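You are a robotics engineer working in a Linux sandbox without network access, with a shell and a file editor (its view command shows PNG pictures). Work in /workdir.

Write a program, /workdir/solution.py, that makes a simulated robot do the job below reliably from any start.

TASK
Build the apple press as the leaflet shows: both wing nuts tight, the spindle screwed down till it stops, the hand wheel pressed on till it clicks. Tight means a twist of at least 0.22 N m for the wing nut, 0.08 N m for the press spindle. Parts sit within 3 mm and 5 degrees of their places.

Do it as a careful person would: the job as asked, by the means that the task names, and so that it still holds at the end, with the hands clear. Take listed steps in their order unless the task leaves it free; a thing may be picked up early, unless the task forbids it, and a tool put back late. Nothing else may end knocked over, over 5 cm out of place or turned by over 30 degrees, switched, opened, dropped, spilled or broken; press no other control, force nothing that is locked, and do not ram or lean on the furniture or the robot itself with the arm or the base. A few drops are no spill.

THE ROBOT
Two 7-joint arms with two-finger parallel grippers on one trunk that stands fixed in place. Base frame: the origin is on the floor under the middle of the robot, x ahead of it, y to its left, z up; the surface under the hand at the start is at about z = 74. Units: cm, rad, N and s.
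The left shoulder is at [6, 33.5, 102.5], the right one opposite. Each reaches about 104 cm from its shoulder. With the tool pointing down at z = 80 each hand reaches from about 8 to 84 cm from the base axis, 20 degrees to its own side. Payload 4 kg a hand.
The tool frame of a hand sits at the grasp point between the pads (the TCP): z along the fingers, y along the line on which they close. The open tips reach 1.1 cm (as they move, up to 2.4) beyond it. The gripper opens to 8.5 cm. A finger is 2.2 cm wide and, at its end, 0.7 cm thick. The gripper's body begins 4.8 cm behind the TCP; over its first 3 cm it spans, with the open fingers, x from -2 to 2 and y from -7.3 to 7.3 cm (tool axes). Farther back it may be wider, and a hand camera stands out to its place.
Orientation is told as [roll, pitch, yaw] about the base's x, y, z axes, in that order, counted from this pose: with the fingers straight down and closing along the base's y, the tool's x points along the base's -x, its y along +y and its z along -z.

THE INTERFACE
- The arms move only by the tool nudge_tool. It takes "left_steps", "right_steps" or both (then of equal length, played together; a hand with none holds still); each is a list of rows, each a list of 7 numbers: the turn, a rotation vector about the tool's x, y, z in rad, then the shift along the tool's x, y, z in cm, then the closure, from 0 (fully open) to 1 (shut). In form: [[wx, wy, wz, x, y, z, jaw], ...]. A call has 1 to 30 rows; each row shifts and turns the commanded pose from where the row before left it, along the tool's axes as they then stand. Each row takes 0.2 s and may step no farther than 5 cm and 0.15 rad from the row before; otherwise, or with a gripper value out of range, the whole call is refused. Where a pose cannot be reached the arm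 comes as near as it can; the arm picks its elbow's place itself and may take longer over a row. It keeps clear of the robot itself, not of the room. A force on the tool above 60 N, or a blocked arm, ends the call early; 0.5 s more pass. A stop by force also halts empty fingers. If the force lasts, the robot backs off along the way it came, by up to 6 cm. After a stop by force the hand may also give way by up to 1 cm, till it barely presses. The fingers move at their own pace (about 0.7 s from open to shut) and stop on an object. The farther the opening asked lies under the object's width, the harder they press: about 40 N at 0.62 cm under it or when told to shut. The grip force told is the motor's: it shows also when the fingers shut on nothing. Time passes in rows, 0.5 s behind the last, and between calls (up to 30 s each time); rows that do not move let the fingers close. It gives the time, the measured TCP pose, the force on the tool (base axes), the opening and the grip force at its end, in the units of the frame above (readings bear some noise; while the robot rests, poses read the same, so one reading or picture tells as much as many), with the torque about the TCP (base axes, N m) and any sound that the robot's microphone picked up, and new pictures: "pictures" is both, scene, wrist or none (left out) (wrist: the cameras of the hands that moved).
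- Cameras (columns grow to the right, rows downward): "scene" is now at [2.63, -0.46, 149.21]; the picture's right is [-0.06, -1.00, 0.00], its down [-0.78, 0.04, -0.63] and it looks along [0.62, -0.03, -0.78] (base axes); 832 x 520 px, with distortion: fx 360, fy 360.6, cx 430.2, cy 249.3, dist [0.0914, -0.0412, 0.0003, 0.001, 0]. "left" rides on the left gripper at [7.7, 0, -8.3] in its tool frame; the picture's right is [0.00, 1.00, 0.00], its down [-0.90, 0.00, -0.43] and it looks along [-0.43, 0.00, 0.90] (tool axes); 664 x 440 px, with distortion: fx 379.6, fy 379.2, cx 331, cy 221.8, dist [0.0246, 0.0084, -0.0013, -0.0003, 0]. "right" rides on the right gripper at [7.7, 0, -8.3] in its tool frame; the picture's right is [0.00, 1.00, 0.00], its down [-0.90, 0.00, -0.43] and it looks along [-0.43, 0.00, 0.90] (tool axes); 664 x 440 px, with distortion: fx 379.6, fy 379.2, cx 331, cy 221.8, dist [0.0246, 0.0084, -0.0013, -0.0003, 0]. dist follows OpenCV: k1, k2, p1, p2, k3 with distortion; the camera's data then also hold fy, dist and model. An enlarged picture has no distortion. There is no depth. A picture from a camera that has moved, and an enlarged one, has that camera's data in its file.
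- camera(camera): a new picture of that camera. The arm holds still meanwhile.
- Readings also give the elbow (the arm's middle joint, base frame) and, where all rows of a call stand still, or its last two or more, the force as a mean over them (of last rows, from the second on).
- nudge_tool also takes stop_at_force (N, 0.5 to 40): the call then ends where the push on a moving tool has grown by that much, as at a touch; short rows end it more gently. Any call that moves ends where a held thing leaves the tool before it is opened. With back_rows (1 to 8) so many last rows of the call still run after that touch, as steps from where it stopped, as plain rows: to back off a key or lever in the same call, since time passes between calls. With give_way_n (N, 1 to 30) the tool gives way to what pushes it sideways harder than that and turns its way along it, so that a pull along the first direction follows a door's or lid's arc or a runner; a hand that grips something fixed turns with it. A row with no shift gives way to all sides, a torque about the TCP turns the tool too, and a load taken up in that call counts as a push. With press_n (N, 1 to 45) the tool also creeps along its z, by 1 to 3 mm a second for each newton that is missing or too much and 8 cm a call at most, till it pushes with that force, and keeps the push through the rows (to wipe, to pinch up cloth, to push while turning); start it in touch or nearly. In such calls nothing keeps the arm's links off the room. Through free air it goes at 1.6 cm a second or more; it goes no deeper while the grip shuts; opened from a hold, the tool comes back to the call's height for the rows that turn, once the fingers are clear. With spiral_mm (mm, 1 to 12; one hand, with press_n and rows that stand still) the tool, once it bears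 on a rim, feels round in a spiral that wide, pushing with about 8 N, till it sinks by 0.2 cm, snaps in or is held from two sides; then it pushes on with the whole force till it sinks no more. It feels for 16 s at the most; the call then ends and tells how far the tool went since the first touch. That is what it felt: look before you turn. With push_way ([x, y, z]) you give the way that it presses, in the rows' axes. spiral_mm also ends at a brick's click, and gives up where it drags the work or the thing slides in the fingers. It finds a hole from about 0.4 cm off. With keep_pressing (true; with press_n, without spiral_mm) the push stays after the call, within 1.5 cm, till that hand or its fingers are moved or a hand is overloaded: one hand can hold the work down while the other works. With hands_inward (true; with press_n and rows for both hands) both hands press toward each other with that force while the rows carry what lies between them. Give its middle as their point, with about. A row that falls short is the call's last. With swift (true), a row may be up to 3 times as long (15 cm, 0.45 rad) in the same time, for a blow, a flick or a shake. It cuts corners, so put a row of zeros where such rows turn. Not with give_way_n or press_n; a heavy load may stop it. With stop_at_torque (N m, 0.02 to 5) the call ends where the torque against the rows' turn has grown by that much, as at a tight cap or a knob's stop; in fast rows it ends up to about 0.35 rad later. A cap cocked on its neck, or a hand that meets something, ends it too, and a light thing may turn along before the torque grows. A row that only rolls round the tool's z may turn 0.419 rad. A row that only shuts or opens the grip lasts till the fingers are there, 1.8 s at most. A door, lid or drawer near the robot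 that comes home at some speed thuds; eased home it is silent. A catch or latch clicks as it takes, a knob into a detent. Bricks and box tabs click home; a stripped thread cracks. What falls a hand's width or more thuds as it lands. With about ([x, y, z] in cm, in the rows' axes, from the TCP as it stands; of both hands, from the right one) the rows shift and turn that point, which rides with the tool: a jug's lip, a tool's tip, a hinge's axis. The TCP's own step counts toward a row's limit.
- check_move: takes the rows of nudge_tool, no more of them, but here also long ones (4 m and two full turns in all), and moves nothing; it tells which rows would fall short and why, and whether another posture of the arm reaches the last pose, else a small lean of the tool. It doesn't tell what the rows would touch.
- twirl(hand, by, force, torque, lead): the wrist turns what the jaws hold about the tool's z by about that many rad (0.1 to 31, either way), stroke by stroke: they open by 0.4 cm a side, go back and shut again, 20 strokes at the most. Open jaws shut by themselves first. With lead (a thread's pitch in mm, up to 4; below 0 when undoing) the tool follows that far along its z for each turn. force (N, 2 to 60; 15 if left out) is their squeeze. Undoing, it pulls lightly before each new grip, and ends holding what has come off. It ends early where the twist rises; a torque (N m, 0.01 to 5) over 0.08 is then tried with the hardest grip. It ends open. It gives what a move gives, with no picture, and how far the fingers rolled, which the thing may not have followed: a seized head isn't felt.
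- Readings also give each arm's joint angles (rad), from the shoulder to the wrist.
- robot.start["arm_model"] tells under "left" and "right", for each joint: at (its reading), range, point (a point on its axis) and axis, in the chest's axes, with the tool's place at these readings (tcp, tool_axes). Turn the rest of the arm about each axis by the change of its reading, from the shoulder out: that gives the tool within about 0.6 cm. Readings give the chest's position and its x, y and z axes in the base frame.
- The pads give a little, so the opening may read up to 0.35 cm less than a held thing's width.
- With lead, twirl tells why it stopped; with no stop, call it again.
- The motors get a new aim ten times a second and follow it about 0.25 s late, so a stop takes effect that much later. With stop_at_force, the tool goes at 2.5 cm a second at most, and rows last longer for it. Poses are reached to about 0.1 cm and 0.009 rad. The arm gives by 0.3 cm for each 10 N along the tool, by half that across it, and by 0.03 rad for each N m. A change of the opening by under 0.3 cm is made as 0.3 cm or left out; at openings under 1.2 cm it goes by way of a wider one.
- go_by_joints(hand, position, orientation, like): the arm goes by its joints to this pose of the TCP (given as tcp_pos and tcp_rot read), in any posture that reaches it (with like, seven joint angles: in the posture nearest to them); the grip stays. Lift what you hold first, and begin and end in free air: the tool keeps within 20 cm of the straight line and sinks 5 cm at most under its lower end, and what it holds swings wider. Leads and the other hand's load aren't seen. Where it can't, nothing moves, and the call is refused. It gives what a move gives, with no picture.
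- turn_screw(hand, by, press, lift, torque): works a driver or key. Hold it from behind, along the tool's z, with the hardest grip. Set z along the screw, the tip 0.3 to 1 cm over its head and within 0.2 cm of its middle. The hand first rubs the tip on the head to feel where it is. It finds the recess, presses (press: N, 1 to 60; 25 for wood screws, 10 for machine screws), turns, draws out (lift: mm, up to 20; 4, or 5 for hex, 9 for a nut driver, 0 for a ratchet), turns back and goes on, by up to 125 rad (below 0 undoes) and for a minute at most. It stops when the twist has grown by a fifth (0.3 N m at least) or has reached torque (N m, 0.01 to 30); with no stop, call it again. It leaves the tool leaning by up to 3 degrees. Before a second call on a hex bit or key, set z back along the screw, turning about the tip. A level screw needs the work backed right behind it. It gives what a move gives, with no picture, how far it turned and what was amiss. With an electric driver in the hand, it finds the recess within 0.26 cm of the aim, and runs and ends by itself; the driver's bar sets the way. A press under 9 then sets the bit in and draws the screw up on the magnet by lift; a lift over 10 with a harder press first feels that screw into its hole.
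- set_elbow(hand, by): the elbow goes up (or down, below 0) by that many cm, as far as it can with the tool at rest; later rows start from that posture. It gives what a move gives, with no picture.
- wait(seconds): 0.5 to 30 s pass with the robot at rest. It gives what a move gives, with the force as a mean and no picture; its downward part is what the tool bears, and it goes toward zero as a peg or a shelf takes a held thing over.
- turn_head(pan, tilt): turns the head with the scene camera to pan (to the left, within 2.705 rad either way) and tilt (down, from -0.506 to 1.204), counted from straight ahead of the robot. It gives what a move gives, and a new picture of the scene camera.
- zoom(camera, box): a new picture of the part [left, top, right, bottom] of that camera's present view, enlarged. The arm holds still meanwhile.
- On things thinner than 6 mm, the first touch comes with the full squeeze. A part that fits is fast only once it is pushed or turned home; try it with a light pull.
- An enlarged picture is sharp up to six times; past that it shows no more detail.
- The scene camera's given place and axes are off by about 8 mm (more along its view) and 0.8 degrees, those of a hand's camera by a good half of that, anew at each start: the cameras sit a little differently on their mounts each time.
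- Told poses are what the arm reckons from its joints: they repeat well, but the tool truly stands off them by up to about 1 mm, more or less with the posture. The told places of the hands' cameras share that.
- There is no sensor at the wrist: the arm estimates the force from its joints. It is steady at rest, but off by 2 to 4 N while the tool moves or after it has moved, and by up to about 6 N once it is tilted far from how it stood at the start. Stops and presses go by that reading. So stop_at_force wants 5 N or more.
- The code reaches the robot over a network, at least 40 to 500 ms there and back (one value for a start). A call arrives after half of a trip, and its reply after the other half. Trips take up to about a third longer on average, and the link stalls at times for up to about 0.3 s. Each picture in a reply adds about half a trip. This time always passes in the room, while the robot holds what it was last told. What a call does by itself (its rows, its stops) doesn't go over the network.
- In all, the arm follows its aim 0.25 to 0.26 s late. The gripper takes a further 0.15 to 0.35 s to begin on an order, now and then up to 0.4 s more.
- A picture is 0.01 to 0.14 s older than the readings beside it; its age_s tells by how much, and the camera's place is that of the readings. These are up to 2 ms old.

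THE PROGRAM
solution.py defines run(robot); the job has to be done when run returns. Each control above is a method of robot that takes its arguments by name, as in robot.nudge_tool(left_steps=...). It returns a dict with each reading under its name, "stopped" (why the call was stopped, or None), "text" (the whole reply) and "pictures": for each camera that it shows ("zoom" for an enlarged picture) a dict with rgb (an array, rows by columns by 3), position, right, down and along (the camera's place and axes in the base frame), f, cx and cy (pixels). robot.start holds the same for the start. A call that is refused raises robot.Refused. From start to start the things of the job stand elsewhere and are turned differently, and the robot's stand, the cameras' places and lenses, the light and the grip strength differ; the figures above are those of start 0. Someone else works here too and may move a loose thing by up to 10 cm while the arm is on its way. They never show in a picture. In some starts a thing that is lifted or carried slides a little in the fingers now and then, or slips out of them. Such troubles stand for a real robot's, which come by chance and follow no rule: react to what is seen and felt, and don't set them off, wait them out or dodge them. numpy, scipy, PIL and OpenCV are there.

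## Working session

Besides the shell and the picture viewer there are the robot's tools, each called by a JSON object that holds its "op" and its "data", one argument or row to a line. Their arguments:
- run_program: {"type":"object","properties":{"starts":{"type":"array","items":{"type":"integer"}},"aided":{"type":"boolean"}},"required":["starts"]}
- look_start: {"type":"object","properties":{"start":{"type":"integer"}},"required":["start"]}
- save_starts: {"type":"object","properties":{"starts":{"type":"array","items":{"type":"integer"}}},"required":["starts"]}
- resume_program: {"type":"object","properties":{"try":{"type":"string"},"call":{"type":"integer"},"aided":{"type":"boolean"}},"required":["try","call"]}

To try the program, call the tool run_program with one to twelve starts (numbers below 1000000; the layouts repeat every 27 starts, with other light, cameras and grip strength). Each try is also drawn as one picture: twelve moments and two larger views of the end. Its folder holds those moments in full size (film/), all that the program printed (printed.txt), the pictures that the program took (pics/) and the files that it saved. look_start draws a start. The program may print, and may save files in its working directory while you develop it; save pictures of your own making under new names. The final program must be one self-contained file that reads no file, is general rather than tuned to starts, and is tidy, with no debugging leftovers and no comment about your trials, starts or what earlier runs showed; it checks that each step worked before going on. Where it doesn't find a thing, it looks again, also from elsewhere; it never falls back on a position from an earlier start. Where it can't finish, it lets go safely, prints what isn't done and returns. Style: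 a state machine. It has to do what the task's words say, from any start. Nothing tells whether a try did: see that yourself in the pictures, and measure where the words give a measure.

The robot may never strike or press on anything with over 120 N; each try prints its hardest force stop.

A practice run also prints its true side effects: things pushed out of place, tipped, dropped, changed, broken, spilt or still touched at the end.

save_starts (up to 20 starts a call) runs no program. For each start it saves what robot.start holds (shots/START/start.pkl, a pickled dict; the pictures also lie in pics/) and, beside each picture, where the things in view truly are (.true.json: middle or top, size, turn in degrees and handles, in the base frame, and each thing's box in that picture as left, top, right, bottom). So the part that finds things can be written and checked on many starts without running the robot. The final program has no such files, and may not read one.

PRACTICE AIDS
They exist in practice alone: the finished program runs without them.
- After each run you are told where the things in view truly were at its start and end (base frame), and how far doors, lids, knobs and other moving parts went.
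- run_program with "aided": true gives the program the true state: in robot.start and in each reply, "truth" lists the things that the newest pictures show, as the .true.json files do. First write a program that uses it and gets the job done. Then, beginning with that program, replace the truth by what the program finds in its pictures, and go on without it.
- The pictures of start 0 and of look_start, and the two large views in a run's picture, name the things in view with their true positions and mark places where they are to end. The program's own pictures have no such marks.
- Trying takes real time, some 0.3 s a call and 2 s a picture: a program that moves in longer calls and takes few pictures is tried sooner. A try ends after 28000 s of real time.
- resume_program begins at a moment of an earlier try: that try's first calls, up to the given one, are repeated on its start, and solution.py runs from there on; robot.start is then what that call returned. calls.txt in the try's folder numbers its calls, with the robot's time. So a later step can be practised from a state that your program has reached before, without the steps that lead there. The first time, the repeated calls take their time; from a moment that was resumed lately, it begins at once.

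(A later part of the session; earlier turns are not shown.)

{"op": "run_program", "data": {
  "starts": [1,4,5,12,23,16],
  "aided": true
}}

```text
start 1: the program ran to its end; ended at 642 s after 318 calls; force stops 0; side effects: none; picture: runs/014_start1/film.png
truly, at the start (base frame, cm): steel juice cup middle [71.0, -45.8, 75.8], turned -87.0 degrees; juice pan middle [74.0, -21.1, 75.3], turned -96.0 degrees; basket stave middle [52.0, 46.2, 79.1], turned -89.0 degrees; basket stave middle [52.1, 42.2, 79.1], turned -89.0 degrees; basket stave middle [52.2, 38.2, 79.1], turned -89.0 degrees; basket stave middle [52.3, 34.2, 79.1], turned -89.0 degrees; basket stave middle [52.4, 30.2, 79.1], turned -89.0 degrees; basket stave middle [57.0, 46.3, 79.1], turned -89.0 degrees; basket stave middle [57.1, 42.3, 79.1], turned -89.0 degrees; basket stave middle [57.2, 38.3, 79.1], turned -89.0 degrees; basket stave middle [57.3, 34.3, 79.1], turned -89.0 degrees; basket stave middle [57.4, 30.3, 79.1], turned -89.0 degrees; basket hoop middle [70.5, 27.5, 74.9], turned 114.0 degrees; pressing plate middle [71.9, 45.7, 78.3], turned -104.0 degrees; cross beam middle [53.6, -20.1, 75.0], turned 126.0 degrees; wing nut middle [47.2, 0.9, 74.7], turned 121.0 degrees
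truly, at the end (base frame, cm): steel juice cup middle [55.8, 5.1, 77.0], turned -42.0 degrees; juice pan middle [66.1, 5.1, 80.9], turned -90.0 degrees; basket stave middle [69.1, 0.2, 84.5], turned -162.0 degrees; basket stave middle [65.9, 0.2, 84.5], turned 162.0 degrees; basket stave middle [63.3, 8.1, 84.5], turned -126.0 degrees; basket stave middle [71.7, 2.1, 84.5], turned 54.0 degrees; basket stave middle [69.0, 10.1, 84.5], turned -18.0 degrees; basket stave middle [72.7, 5.2, 84.5], turned 90.0 degrees; basket stave middle [71.7, 8.2, 84.5], turned 126.0 degrees; basket stave middle [63.3, 2.0, 84.5], turned 126.0 degrees; basket stave middle [62.3, 5.1, 84.5], turned 91.0 degrees; basket stave middle [65.8, 10.0, 84.5], turned 18.0 degrees; basket hoop middle [67.5, 5.3, 88.5], turned 113.0 degrees; pressing plate middle [67.3, 5.3, 85.9], turned -104.0 degrees; cross beam middle [67.5, 5.1, 93.4], turned 90.0 degrees; wing nut middle [47.2, 0.9, 74.7], turned 121.0 degrees
DEV CRASH Trouble('no plan')

start 4: the program ran to its end; ended at 224 s after 115 calls; force stops 0; side effects: ap stave is still touched; picture: runs/014_start4/film.png
truly, at the start (base frame, cm): steel juice cup middle [68.4, -46.3, 75.8], turned 23.0 degrees; juice pan middle [71.7, -20.1, 75.3], turned -78.0 degrees; basket stave middle [54.3, 43.0, 79.1], turned -89.0 degrees; basket stave middle [54.4, 39.0, 79.1], turned -89.0 degrees; basket stave middle [54.5, 35.0, 79.1], turned -89.0 degrees; basket stave middle [54.5, 31.0, 79.1], turned -89.0 degrees; basket stave middle [54.6, 27.0, 79.1], turned -89.0 degrees; basket stave middle [59.3, 43.1, 79.1], turned -89.0 degrees; basket stave middle [59.4, 39.1, 79.1], turned -89.0 degrees; basket stave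 middle [59.5, 35.1, 79.1], turned -89.0 degrees; basket stave middle [59.5, 31.1, 79.1], turned -89.0 degrees; basket stave middle [59.6, 27.1, 79.1], turned -89.0 degrees; basket hoop middle [73.9, 26.1, 74.9], turned 80.0 degrees; pressing plate middle [72.1, 44.9, 78.3], turned -130.0 degrees; cross beam middle [54.2, -21.9, 75.0], turned -86.0 degrees; wing nut middle [82.8, 1.1, 74.7], turned 54.0 degrees
truly, at the end (base frame, cm): steel juice cup middle [55.8, 5.0, 77.0], turned 113.0 degrees; juice pan middle [66.2, 5.5, 81.6], turned -85.0 degrees; basket stave middle [54.3, 43.0, 79.1], turned -89.0 degrees; basket stave middle [54.4, 39.0, 79.1], turned -89.0 degrees; basket stave middle [54.4, 35.0, 79.1], turned -89.0 degrees; basket stave middle [54.5, 31.0, 79.1], turned -89.0 degrees; basket stave middle [54.5, 27.0, 79.1], turned -89.0 degrees; basket stave middle [59.3, 43.1, 79.1], turned -89.0 degrees; basket stave middle [59.4, 39.1, 79.1], turned -89.0 degrees; basket stave middle [59.4, 35.1, 79.1], turned -89.0 degrees; basket stave middle [59.5, 31.1, 79.1], turned -89.0 degrees; basket stave middle [72.9, 4.9, 86.8], turned -90.0 degrees; basket hoop middle [73.9, 26.1, 74.9], turned 80.0 degrees; pressing plate middle [72.1, 44.9, 78.3], turned -130.0 degrees; cross beam middle [54.2, -21.9, 75.0], turned -86.0 degrees; wing nut middle [82.8, 1.1, 74.7], turned 54.0 degrees
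DEV CRASH Trouble('blocked')

start 5: the program ran to its end; ended at 648 s after 314 calls; force stops 0; side effects: none; picture: runs/014_start5/film.png
truly, at the start (base frame, cm): steel juice cup middle [62.5, -43.8, 75.8], turned 31.0 degrees; juice pan middle [74.2, -13.2, 75.3], turned 91.0 degrees; basket stave middle [55.1, 46.1, 79.1], turned -115.0 degrees; basket stave middle [53.4, 42.5, 79.1], turned -115.0 degrees; basket stave middle [51.7, 38.8, 79.1], turned -115.0 degrees; basket stave middle [49.9, 35.2, 79.1], turned -115.0 degrees; basket stave middle [48.2, 31.6, 79.1], turned -115.0 degrees; basket stave middle [59.6, 43.9, 79.1], turned -115.0 degrees; basket stave middle [57.9, 40.3, 79.1], turned -115.0 degrees; basket stave middle [56.2, 36.7, 79.1], turned -115.0 degrees; basket stave middle [54.5, 33.1, 79.1], turned -115.0 degrees; basket stave middle [52.8, 29.5, 79.1], turned -115.0 degrees; basket hoop middle [73.0, 37.0, 74.9], turned 168.0 degrees; pressing plate middle [71.2, 56.4, 78.3], turned -128.0 degrees; cross beam middle [48.5, -16.6, 75.0], turned -86.0 degrees; wing nut middle [65.7, -37.2, 74.7], turned -2.0 degrees
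truly, at the end (base frame, cm): steel juice cup middle [55.8, 10.1, 77.0], turned 105.0 degrees; juice pan middle [66.1, 10.1, 80.9], turned -90.0 degrees; basket stave middle [65.8, 5.2, 84.5], turned 162.0 degrees; basket stave middle [65.8, 15.1, 84.5], turned -162.0 degrees; basket stave middle [63.3, 7.1, 84.5], turned 126.0 degrees; basket stave middle [63.3, 13.1, 84.5], turned -126.0 degrees; basket stave middle [62.3, 10.2, 84.5], turned 90.0 degrees; basket stave middle [69.1, 5.2, 84.5], turned -162.0 degrees; basket stave middle [72.6, 10.2, 84.5], turned 90.0 degrees; basket stave middle [69.0, 15.1, 84.5], turned 162.0 degrees; basket stave middle [71.7, 7.1, 84.5], turned -126.0 degrees; basket stave middle [71.6, 13.3, 84.5], turned 126.0 degrees; basket hoop middle [67.7, 10.2, 88.5], turned 139.0 degrees; pressing plate middle [67.6, 10.1, 85.9], turned -159.0 degrees; cross beam middle [67.6, 10.1, 93.4], turned -90.0 degrees; wing nut middle [65.7, -37.2, 74.7], turned -2.0 degrees
DEV CRASH Trouble('no plan')

start 12: the program ran to its end; ended at 574 s after 303 calls; force stops 0; side effects: none; picture: runs/014_start12/film.png
truly, at the start (base frame, cm): steel juice cup middle [69.2, -52.2, 75.8], turned -180.0 degrees; juice pan middle [74.4, -29.1, 75.3], turned 179.0 degrees; basket stave middle [53.6, 30.1, 79.1], turned -104.0 degrees; basket stave middle [52.7, 26.2, 79.1], turned -104.0 degrees; basket stave middle [51.7, 22.3, 79.1], turned -104.0 degrees; basket stave middle [50.8, 18.4, 79.1], turned -104.0 degrees; basket stave middle [49.8, 14.6, 79.1], turned -104.0 degrees; basket stave middle [58.5, 28.9, 79.1], turned -104.0 degrees; basket stave middle [57.5, 25.0, 79.1], turned -104.0 degrees; basket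 stave middle [56.6, 21.1, 79.1], turned -104.0 degrees; basket stave middle [55.6, 17.3, 79.1], turned -104.0 degrees; basket stave middle [54.7, 13.4, 79.1], turned -104.0 degrees; basket hoop middle [72.6, 18.8, 74.9], turned -92.0 degrees; pressing plate middle [76.8, 34.4, 78.3], turned 143.0 degrees; cross beam middle [47.1, -37.2, 75.0], turned 82.0 degrees; wing nut middle [47.5, 3.2, 74.7], turned -143.0 degrees
truly, at the end (base frame, cm): steel juice cup middle [55.9, -5.0, 77.0], turned -105.0 degrees; juice pan middle [77.4, -34.5, 75.3], turned 179.0 degrees; basket stave middle [63.4, -2.1, 84.1], turned -126.0 degrees; basket stave middle [62.3, -4.8, 84.1], turned -90.0 degrees; basket stave middle [63.3, -8.1, 84.1], turned -54.0 degrees; basket stave middle [65.9, -9.9, 84.1], turned 162.0 degrees; basket stave middle [69.2, -9.9, 84.1], turned -162.0 degrees; basket stave middle [69.1, -0.1, 84.1], turned 162.0 degrees; basket stave middle [72.8, -5.2, 84.1], turned -91.0 degrees; basket stave middle [71.6, -1.8, 84.1], turned -54.0 degrees; basket stave middle [65.8, -0.1, 84.1], turned -162.0 degrees; basket stave middle [71.8, -8.1, 84.1], turned -126.0 degrees; basket hoop middle [67.6, -5.0, 88.1], turned -106.0 degrees; pressing plate middle [67.5, -5.1, 84.0], turned 144.0 degrees; cross beam middle [67.4, -5.1, 93.4], turned 90.0 degrees; wing nut middle [47.5, 3.2, 74.7], turned -143.0 degrees
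DEV CRASH Trouble('no plan')

start 23: the program ran to its end; ended at 654 s after 299 calls; force stops 0; side effects: none; picture: runs/014_start23/film.png
truly, at the start (base frame, cm): steel juice cup middle [61.6, -42.0, 75.8], turned -138.0 degrees; juice pan middle [70.4, -14.4, 75.3], turned -87.0 degrees; basket stave middle [59.5, 42.8, 79.1], turned -94.0 degrees; basket stave middle [59.2, 38.8, 79.1], turned -94.0 degrees; basket stave middle [58.9, 34.8, 79.1], turned -94.0 degrees; basket stave middle [58.7, 30.8, 79.1], turned -94.0 degrees; basket stave middle [58.4, 26.8, 79.1], turned -94.0 degrees; basket stave middle [64.5, 42.4, 79.1], turned -94.0 degrees; basket stave middle [64.2, 38.5, 79.1], turned -94.0 degrees; basket stave middle [63.9, 34.5, 79.1], turned -94.0 degrees; basket stave middle [63.7, 30.5, 79.1], turned -94.0 degrees; basket stave middle [63.4, 26.5, 79.1], turned -94.0 degrees; basket hoop middle [77.3, 32.3, 74.9], turned 74.0 degrees; pressing plate middle [55.9, 56.7, 78.3], turned 11.0 degrees; cross beam middle [48.3, -20.4, 75.0], turned -92.0 degrees; wing nut middle [50.0, 30.7, 74.7], turned -1.0 degrees
truly, at the end (base frame, cm): steel juice cup middle [55.9, 10.1, 77.0], turned -91.0 degrees; juice pan middle [66.2, 10.0, 80.9], turned -90.0 degrees; basket stave middle [69.2, 5.1, 84.5], turned -162.0 degrees; basket stave middle [71.7, 6.9, 84.5], turned -126.0 degrees; basket stave middle [65.9, 5.1, 84.5], turned 162.0 degrees; basket stave middle [63.4, 13.1, 84.5], turned -126.0 degrees; basket stave middle [62.5, 10.1, 84.5], turned -90.0 degrees; basket stave middle [72.8, 10.1, 84.5], turned 90.0 degrees; basket stave middle [69.2, 15.0, 84.5], turned 162.0 degrees; basket stave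 middle [71.8, 13.1, 84.5], turned 126.0 degrees; basket stave middle [66.0, 15.0, 84.5], turned -161.0 degrees; basket stave middle [63.4, 7.0, 84.5], turned -54.0 degrees; basket hoop middle [67.8, 10.0, 88.5], turned 44.0 degrees; pressing plate middle [67.7, 10.3, 85.9], turned -140.0 degrees; cross beam middle [67.6, 10.1, 93.4], turned -90.0 degrees; wing nut middle [50.0, 30.7, 74.7], turned -1.0 degrees
DEV CRASH Trouble('no plan')

start 16: the program ran to its end; ended at 603 s after 309 calls; force stops 0; side effects: none; picture: runs/014_start16/film.png
truly, at the start (base frame, cm): steel juice cup middle [53.2, -37.0, 75.8], turned -48.0 degrees; juice pan middle [70.6, -9.6, 75.3], turned -84.0 degrees; basket stave middle [54.1, 54.1, 79.1], turned -85.0 degrees; basket stave middle [54.4, 50.1, 79.1], turned -85.0 degrees; basket stave middle [54.7, 46.1, 79.1], turned -85.0 degrees; basket stave middle [55.0, 42.1, 79.1], turned -85.0 degrees; basket stave middle [55.3, 38.1, 79.1], turned -85.0 degrees; basket stave middle [59.1, 54.5, 79.1], turned -85.0 degrees; basket stave middle [59.4, 50.5, 79.1], turned -85.0 degrees; basket stave middle [59.7, 46.5, 79.1], turned -85.0 degrees; basket stave middle [60.0, 42.5, 79.1], turned -85.0 degrees; basket stave middle [60.3, 38.5, 79.1], turned -85.0 degrees; basket hoop middle [78.0, 36.9, 74.9], turned 9.0 degrees; pressing plate middle [83.3, 60.3, 78.3], turned 118.0 degrees; cross beam middle [48.6, -12.3, 75.0], turned -83.0 degrees; wing nut middle [80.6, 10.3, 74.7], turned 56.0 degrees
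truly, at the end (base frame, cm): steel juice cup middle [55.9, 14.9, 77.0], turned 28.0 degrees; juice pan middle [66.1, 14.9, 80.9], turned -90.0 degrees; basket stave middle [72.7, 14.9, 84.5], turned 90.0 degrees; basket stave middle [71.8, 18.0, 84.5], turned 126.0 degrees; basket stave middle [69.1, 19.9, 84.5], turned 162.0 degrees; basket stave middle [69.1, 10.0, 84.5], turned -162.0 degrees; basket stave middle [66.0, 19.9, 84.5], turned -162.0 degrees; basket stave middle [71.7, 11.8, 84.5], turned -126.0 degrees; basket stave middle [62.4, 14.9, 84.5], turned 90.0 degrees; basket stave middle [63.4, 17.9, 84.5], turned -126.0 degrees; basket stave middle [66.0, 10.0, 84.5], turned 162.0 degrees; basket stave middle [63.4, 11.9, 84.5], turned 126.0 degrees; basket hoop middle [67.7, 15.0, 88.5], turned -35.0 degrees; pressing plate middle [67.6, 14.9, 85.9], turned 28.0 degrees; cross beam middle [67.6, 15.1, 93.4], turned -90.0 degrees; wing nut middle [80.6, 10.3, 74.7], turned 56.0 degrees
DEV CRASH Trouble('no plan')
```

```bash
cd /workdir; cat > dev/brief.py <<'E'
import sys,glob,re
# one line per move
for d in sorted(glob.glob('/workdir/runs/%s*'%sys.argv[1])):
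    print('#',d.split('/')[-1]); line=''
    for l in open(d+'/log.txt'):
        l=re.sub(' +',' ',l.strip()).replace('[ ','[').replace(' ]',']'); l=re.sub(r'(\d\.\d\d)\d',r'\1',l); n=l.split(']')[0][1:].split(' ')[0]; t=l.split('] ',1)[-1]
        if t.startswith('== PLAN'): print(line); w=t.split(); line='%s %s%s %s'%(n,w[3][:3],'*' if 'STAGE' in t else '',[x for x in w if x in('left','right')][0][0].upper())+'/'.join(t.split('lean ')[1].split()[:2])
        elif t.startswith('match'): w=t.split(); line+=' %s%s'%(w[1][0],w[3][1:])
        elif t.startswith('truth in hand'): line+=' H'+t[t.index('['):].replace(' tilt ','t')
        elif t.startswith('truth'): line+=' T'+t[t.index('['):t.index(']')+1]+'t'+t.split('tilt ')[1].split()[0]
        elif t.startswith('stop at'): line+=' s'+t.split()[-1]
        elif t.startswith(('find','grasp','insert','survey','cpu','choose','END')) or 'FORCE' in t and 'heard' not in t: pass
        else: line+=' |'+n+' '+t[:170]
    print(line)
E
python3 dev/brief.py 014
```

```text
# 014_start1

36 cup R8/8 c.99 c.92 b.56 H[-0.06 0.07 0.11]t1 s-0.05 c.98 T[-0.01 0.09 0.]t0
53 pan R0/0 p.91 p.75 b.57 H[0.00 -0.12 0.09]t1 s-0.12 p.84 T[0.12 -0.00 0.]t0
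71 sta L34/34 s.94 s.67 p.78 H[-0.05 0.09 0.05]t0 s-0.03 s.90 T[0.08 0.18 0.]t0
88 sta L12/12 s.93 s.79 p.86 H[0.11 0.11 0.13]t1 s-0.06 s.94 T[0.09 0.06 0.]t0
106 sta L4/4 s.99 s.81 p.93 H[-0.23 0.14 -0.03]t0 s-0.06 s.97 T[-0.19 0.11 0.]t0
124 sta* L0/0 s.97 s.65 p.85 H[-0.14 -0.07 0.07]t0 s-0.13 s.95 T[-0.04 -0.07 0.]t0
141 sta R15/15 s.97 s.65 p.74 H[-0.02 -0.08 0.08]t1 s-0.07 s.99 T[-0.11 -0.04 0.]t0
156 sta L12/12 s.96 s.46 p.84 H[0.05 0.07 0.16]t0 s-0.10 s.97 T[-0.00 0.10 0.]t0
176 sta L8/8 s.94 s.88 p.90 H[-0.02 0.09 0.02]t0 s0.00 s.90 T[0.02 0.06 0.]t0
194 sta L4/4 s.97 s.84 p.94 H[-0.10 0.04 -0.03]t0 s0.06 s.96 T[-0.05 0.01 0.]t0
211 sta L4/4 s.95 s.50 p.94 H[0.06 0.15 0.02]t0 s-0.01 s.94 T[0.04 0.07 0.]t0
228 sta L0/0 s.93 s.83 p.85 H[0.01 0.08 -0.06]t1 s0.09 s.96 T[0.05 0.02 0.]t0
244 sta L0/0 s.92 s.36 p.86 H[0.03 0.14 -0.07]t0 s0.07 s.89 T[0.04 0.09 0.]t0
261 hoo L0/0 h.97 h.51 p.87 H[0.08 0.39 -0.26]t1 s0.31 h.95 T[0.11 0.48 0.]t0
281 pla L15/15 p.52 p.98 p.71 H[-0.16 0.26 -0.21]t1 s0.31 p.94 T[-0.19 0.28 -0.05]t0
299 bea L28/28 b.99 b.49 b.77 H[0.06 0.19 0.11]t0 s3.29 s-0.09 b.92 T[0.01 0.08 0.05]t0 |318 !! TROUBLE in choose : no plan
# 014_start12

36 cup R8/8 c.98 c.92 b.46 H[-0.01 0.13 0.05]t0 s-0.04 c.98 T[0.02 -0.00 0.]t0
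53 pan R0/0 p.94 p.03 b.66 H[-10.34 0.05 -6.16]t0 s-0.84 p.03 T[-10.24 0.03 -3.9]t0
71 sta R34/34 s.98 s.91 p.02 H[-0.00 -0.15 -0.14]t0 s-0.29 s.88 T[0.11 -0.14 -0.4]t0
87 sta R4/4 s.96 s.91 p.06 H[0.06 0.01 0.12]t0 s-0.48 s.79 T[0.04 0.11 -0.4]t0
104 sta L12/12 s.96 s.56 p.07 H[-0.17 -0.02 0.02]t0 s-0.43 s.94 T[-0.08 -0.02 -0.4]t0
123 sta R12/12 s.97 s.56 p.04 H[-0.01 0.00 0.17]t0 s-0.46 s.00 T[0.02 0.02 -0.4]t0
143 sta L15/15 s.96 s.24 p.10 H[-0.24 0.25 0.05]t1 s-0.43 s.89 T[-0.19 0.17 -0.4]t0
162 sta R8/8 s.94 s.92 p.05 H[-0.06 0.08 0.02]t0 s-0.40 s.92 T[-0.02 0.11 -0.4]t1
180 sta R12/12 s.99 s.82 p.04 H[-0.12 0.12 -0.03]t0 s-0.36 s.82 T[-0.04 -0.13 -0.4]t2
196 sta R12/12 s.97 s.67 p.09 H[0.06 -0.11 -0.02]t0 s-0.41 s.98 T[-0.01 0.00 -0.4]t0
212 sta L4/4 s.99 s.77 p.07 H[-0.05 -0.09 -0.04]t0 s-0.40 s.89 T[0.07 -0.14 -0.4]t0
229 sta L12/12 s.99 s.29 p.17 H[-0.02 0.19 -0.00]t0 s-0.43 s.93 T[-0.02 0.22 -0.4]t0
245 hoo L15/15 h.97 h.52 p.09 H[0.01 0.26 0.59]t1 s-0.75 h.92 T[0.04 0.04 -0.4]t0
264 pla L22/22 p.42 p.36 p.25 H[-0.04 -0.13 -0.17]t0 s-0.83 p.98 T[-0.06 -0.06 -1.95]t0
283 bea R28/28 b.00 b.85 b.79 H[-0.09 -0.04 0.11]t1 s-0.12 b.91 T[-0.15 -0.06 0.05]t0 |303 !! TROUBLE in choose : no plan
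# 014_start16

35 cup R8/8 c.97 c.92 b.42 H[-0.09 -0.11 0.05]t0 s0.42 s0.41 s0.02 c.99 T[-0.17 -0.01 0.]t0
56 pan L22/22 p.90 p.53 b.72 H[-0.22 0.12 0.12]t4 s-0.53 p.57 T[-0.14 0.07 0.]t0
74 sta L28/28 s.84 s.37 p.62 H[-0.13 0.04 0.03]t1 s-0.06 s.91 T[-0.18 0.06 0.]t0
90 sta L4/4 s.82 s.82 p.86 H[-0.18 -0.10 -0.11]t0 s0.16 s.88 T[-0.28 0.04 0.]t1
110 sta L4/4 s.88 s.29 p.84 H[-0.25 -0.03 0.03]t0 s0.10 s.97 T[-0.25 -0.00 0.]t0
128 sta L12/12 s.96 s.66 p.91 H[-0.16 -0.13 0.03]t0 s-0.02 s.97 T[-0.19 -0.06 0.]t0
146 sta L8/8 s.83 s.55 p.93 H[-0.16 -0.04 0.10]t1 s0.07 s.98 T[-0.17 -0.01 0.]t0
164 sta L4/4 s.91 s.37 p.92 H[-0.20 -0.03 -0.06]t0 s0.08 s.91 T[-0.14 0.05 0.]t0
181 sta L0/0 s.92 s.72 p.93 H[-0.14 -0.06 -0.01]t1 s0.02 s.94 T[-0.12 0.00 0.]t0
197 sta L0/0 s.92 s.33 p.74 H[-0.14 -0.00 -0.04]t0 s0.05 s.87 T[-0.12 0.05 0.]t0
214 sta L0/0 s.91 s.66 p.90 H[-0.16 -0.20 0.18]t1 s-0.04 s.91 T[-0.21 0.01 0.]t0
231 sta L0/0 s.82 s.48 p.84 H[-0.13 -0.04 0.14]t1 s-0.14 s.96 T[-0.12 -0.01 0.]t0
249 hoo L8/8 h.96 h.53 p.76 H[0.03 0.00 0.37]t1 s-0.31 h.93 T[-0.05 0.07 0.]t0
267 pla L34/34 p.45 p.40 p.49 H[-0.16 -0.04 0.03]t0 s-0.03 p.50 T[-0.15 -0.01 -0.05]t0
286 bea L22/22 b.95 b.79 b.78 H[-0.03 0.17 -0.10]t0 s3.53 s3.52 s3.52 s0.13 b.88 T[-0.15 0.17 0.05]t0 |309 !! TROUBLE in choose : no plan
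# 014_start23

35 cup R8/8 c.00 c.95 b.65 H[0.00 -0.03 0.12]t0 s-0.08 c.99 T[-0.17 -0.03 0.]t0
54 pan R15/15 p.94 p.78 b.83 H[0.07 -0.07 0.02]t1 s0.20 p.90 T[-0.23 -0.14 0.]t0
71 sta L34/34 s.79 s.86 p.95 H[-0.03 -0.10 0.02]t0 s-0.00 s.81 T[-0.17 -0.05 0.]t0
89 sta L12/12 s.83 s.90 p.88 H[-0.23 -0.06 0.07]t1 s-0.01 s.85 T[-0.06 -0.07 0.]t0
106 sta L4/4 s.83 s.83 p.85 H[-0.11 -0.00 0.01]t0 s0.04 s.88 T[-0.05 -0.12 0.]t1
123 sta L12/12 s.82 s.51 p.81 H[-0.17 -0.25 -0.24]t0 s0.07 s.87 T[-0.18 -0.08 0.]t1
140 sta L12/12 s.85 s.52 p.87 H[-0.06 0.00 -0.02]t0 s-0.02 s.94 T[-0.16 -0.13 0.]t0
159 sta L8/8 s.83 s.60 p.91 H[-0.25 -0.04 -0.06]t0 s0.05 s.82 T[-0.33 -0.07 0.]t0
176 sta L0/0 s.80 s.52 p.90 H[-0.3 0. 0.00]t0 s-0.01 s.90 T[-0.21 -0.12 0.]t0
193 sta L4/4 s.78 s.46 p.75 H[-0.04 -0.06 0.02]t0 s1.04 s.81 T[-0.41 0.23 0.3]t6
211 sta L0/0 s.82 s.56 p.92 H[-0.08 -0.11 0.01]t0 s-0.00 s.90 T[-0.20 -0.11 0.]t0
227 sta L0/0 s.74 s.46 p.80 H[-0.02 -0.12 0.22]t0 s-0.20 s.78 T[-0.11 -0.03 0.]t0
244 hoo L8/8 h.97 h.65 p.75 H[-0.04 -0.15 0.18]t2 s-0.09 h.95 T[0.05 -0.14 0.]t0
262 pla L15/15 p.52 p.41 p.79 H[-0.06 0.00 0.26]t1 s-0.04 p.73 T[-0.03 0.15 -0.05]t0
281 bea L28/28 b.00 b.94 b.80 H[-0.13 -0.19 0.17]t1 s-0.04 b.89 T[-0.14 -0.04 0.05]t0 |299 !! TROUBLE in choose : no plan
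# 014_start4

36 cup R0/0 c.99 c.93 b.75 H[-0.00 0.02 0.10]t1 s-0.20 c.90 T[0.00 0.07 0.]t0
53 pan R15/15 p.92 p.46 b.75 H[0.33 0.39 -0.19]t3 s1.53 s0.65 p.23 T[0.52 0.66 0.6]t5
73 sta L34/34 s.96 s.37 p.43 H[0.00 0.12 0.10]t0 s2.38 s2.22 s2.30 s2.27 s2.28 s2.18 s2.23 s2.21 s2.24 s2.19 s2.30 s2.31 s2.24 s2.25 s2.17 |115 !! TROUBLE in insert : blocked
# 014_start5

35 cup R8/8 c.98 c.91 b.67 H[-0.07 -0.02 -0.02]t1 s-0.12 c.99 T[-0.10 -0.06 0.]t0
52 pan* R0/0 p.88 p.78 H[-0.04 0.00 0.05]t2 s-0.37 p.94 T[0. -0.00 0.]t0
68 pan R15/15 p.91 p.73 b.69 H[-0.06 0.17 0.05]t0 s0.04 p.88 T[-0.17 -0.02 0.]t0
86 sta L34/34 s.75 s.71 p.90 H[-0.06 0.18 -0.03]t0 s0.05 s.86 T[-0.11 0.19 0.]t0
104 sta L15/15 s.94 s.75 p.85 H[-0.09 0.11 0.13]t1 s-0.08 s.86 T[0.01 0.05 0.]t0
122 sta L4/4 s.79 s.64 p.59 H[-0.22 -0. -0.09]t0 s0.03 s.86 T[-0.20 0.00 0.]t0
139 sta L15/15 s.75 s.87 p.80 H[-0.13 -0.08 0.07]t0 s-0.01 s.97 T[-0.10 -0.03 0.]t0
157 sta L12/12 s.69 s.72 p.77 H[-0.14 0.09 -0.02]t0 s-0.00 s.94 T[-0.22 0.21 0.]t0
174 sta L4/4 s.81 s.75 p.87 H[-0.33 0.06 0.01]t0 s1.63 s0.05 s.96 T[-0.15 0.05 0.]t0
193 sta L0/0 s.77 s.73 p.68 H[-0.13 -0.05 0.21]t0 s-0.08 s.92 T[-0.17 0.00 0.]t0
209 sta L0/0 s.82 s.48 p.78 H[-0.18 0.24 -0.12]t0 s0.13 s.94 T[-0.14 0.04 0.]t0
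225 sta L0/0 s.78 s.83 p.69 H[-0.12 -0.12 -0.15]t0 s0.11 s.93 T[-0.15 -0.10 0.]t0
241 sta L0/0 s.97 s.53 p.72 H[-0.02 0.24 0.10]t0 s-0.07 s.79 T[-0.05 -0.03 0.]t0
258 hoo L0/0 h.98 h.71 p.64 H[0.07 0.04 0.36]t2 s-0.12 h.97 T[0.11 0.07 0.]t0
276 pla L15/15 p.50 p.90 p.47 H[-0.02 0.16 -0.14]t1 s0.11 p.96 T[0.00 -0.01 -0.05]t0
297 bea L28/28 b.00 b.75 b.75 H[0.06 -0.03 -0.07]t1 s0.11 b.84 T[0.01 -0.02 0.05]t0 |314 !! TROUBLE in choose : no plan
```

```bash
cd /workdir && ls && ls src dev tmp && wc -l src/*.py
```

```text
build.py
dev
montage.py
pics
runs
shots
solution.py
src
start0
tmp
dev:
ba.py
brief.py
e1.py
e2.py
e3.py
e4.py
e5.py
hook.py
ld.py
lib0.py
meas.py
offline.py
rv.py
sv.py

src:
10_geometry.py
20_shapes.py
30_vision.py
40_arm.py
50_hand.py
60_parts.py
70_plans.py
75_bench.py
85_job.py

tmp:
a.png
b.png
ba.pkl
c.png
ed.py
fing.pkl
fing.py
found.pkl
m.png
m1.png
m2.png
m3.png
o1.txt
o2.txt
sol.py
stop.py
sub.py
t.py
t2.py
t3.py
t4.py
  251 src/10_geometry.py
  122 src/20_shapes.py
  237 src/30_vision.py
  162 src/40_arm.py
  103 src/50_hand.py
  105 src/60_parts.py
  115 src/70_plans.py
  154 src/75_bench.py
  176 src/85_job.py
 1425 total
```

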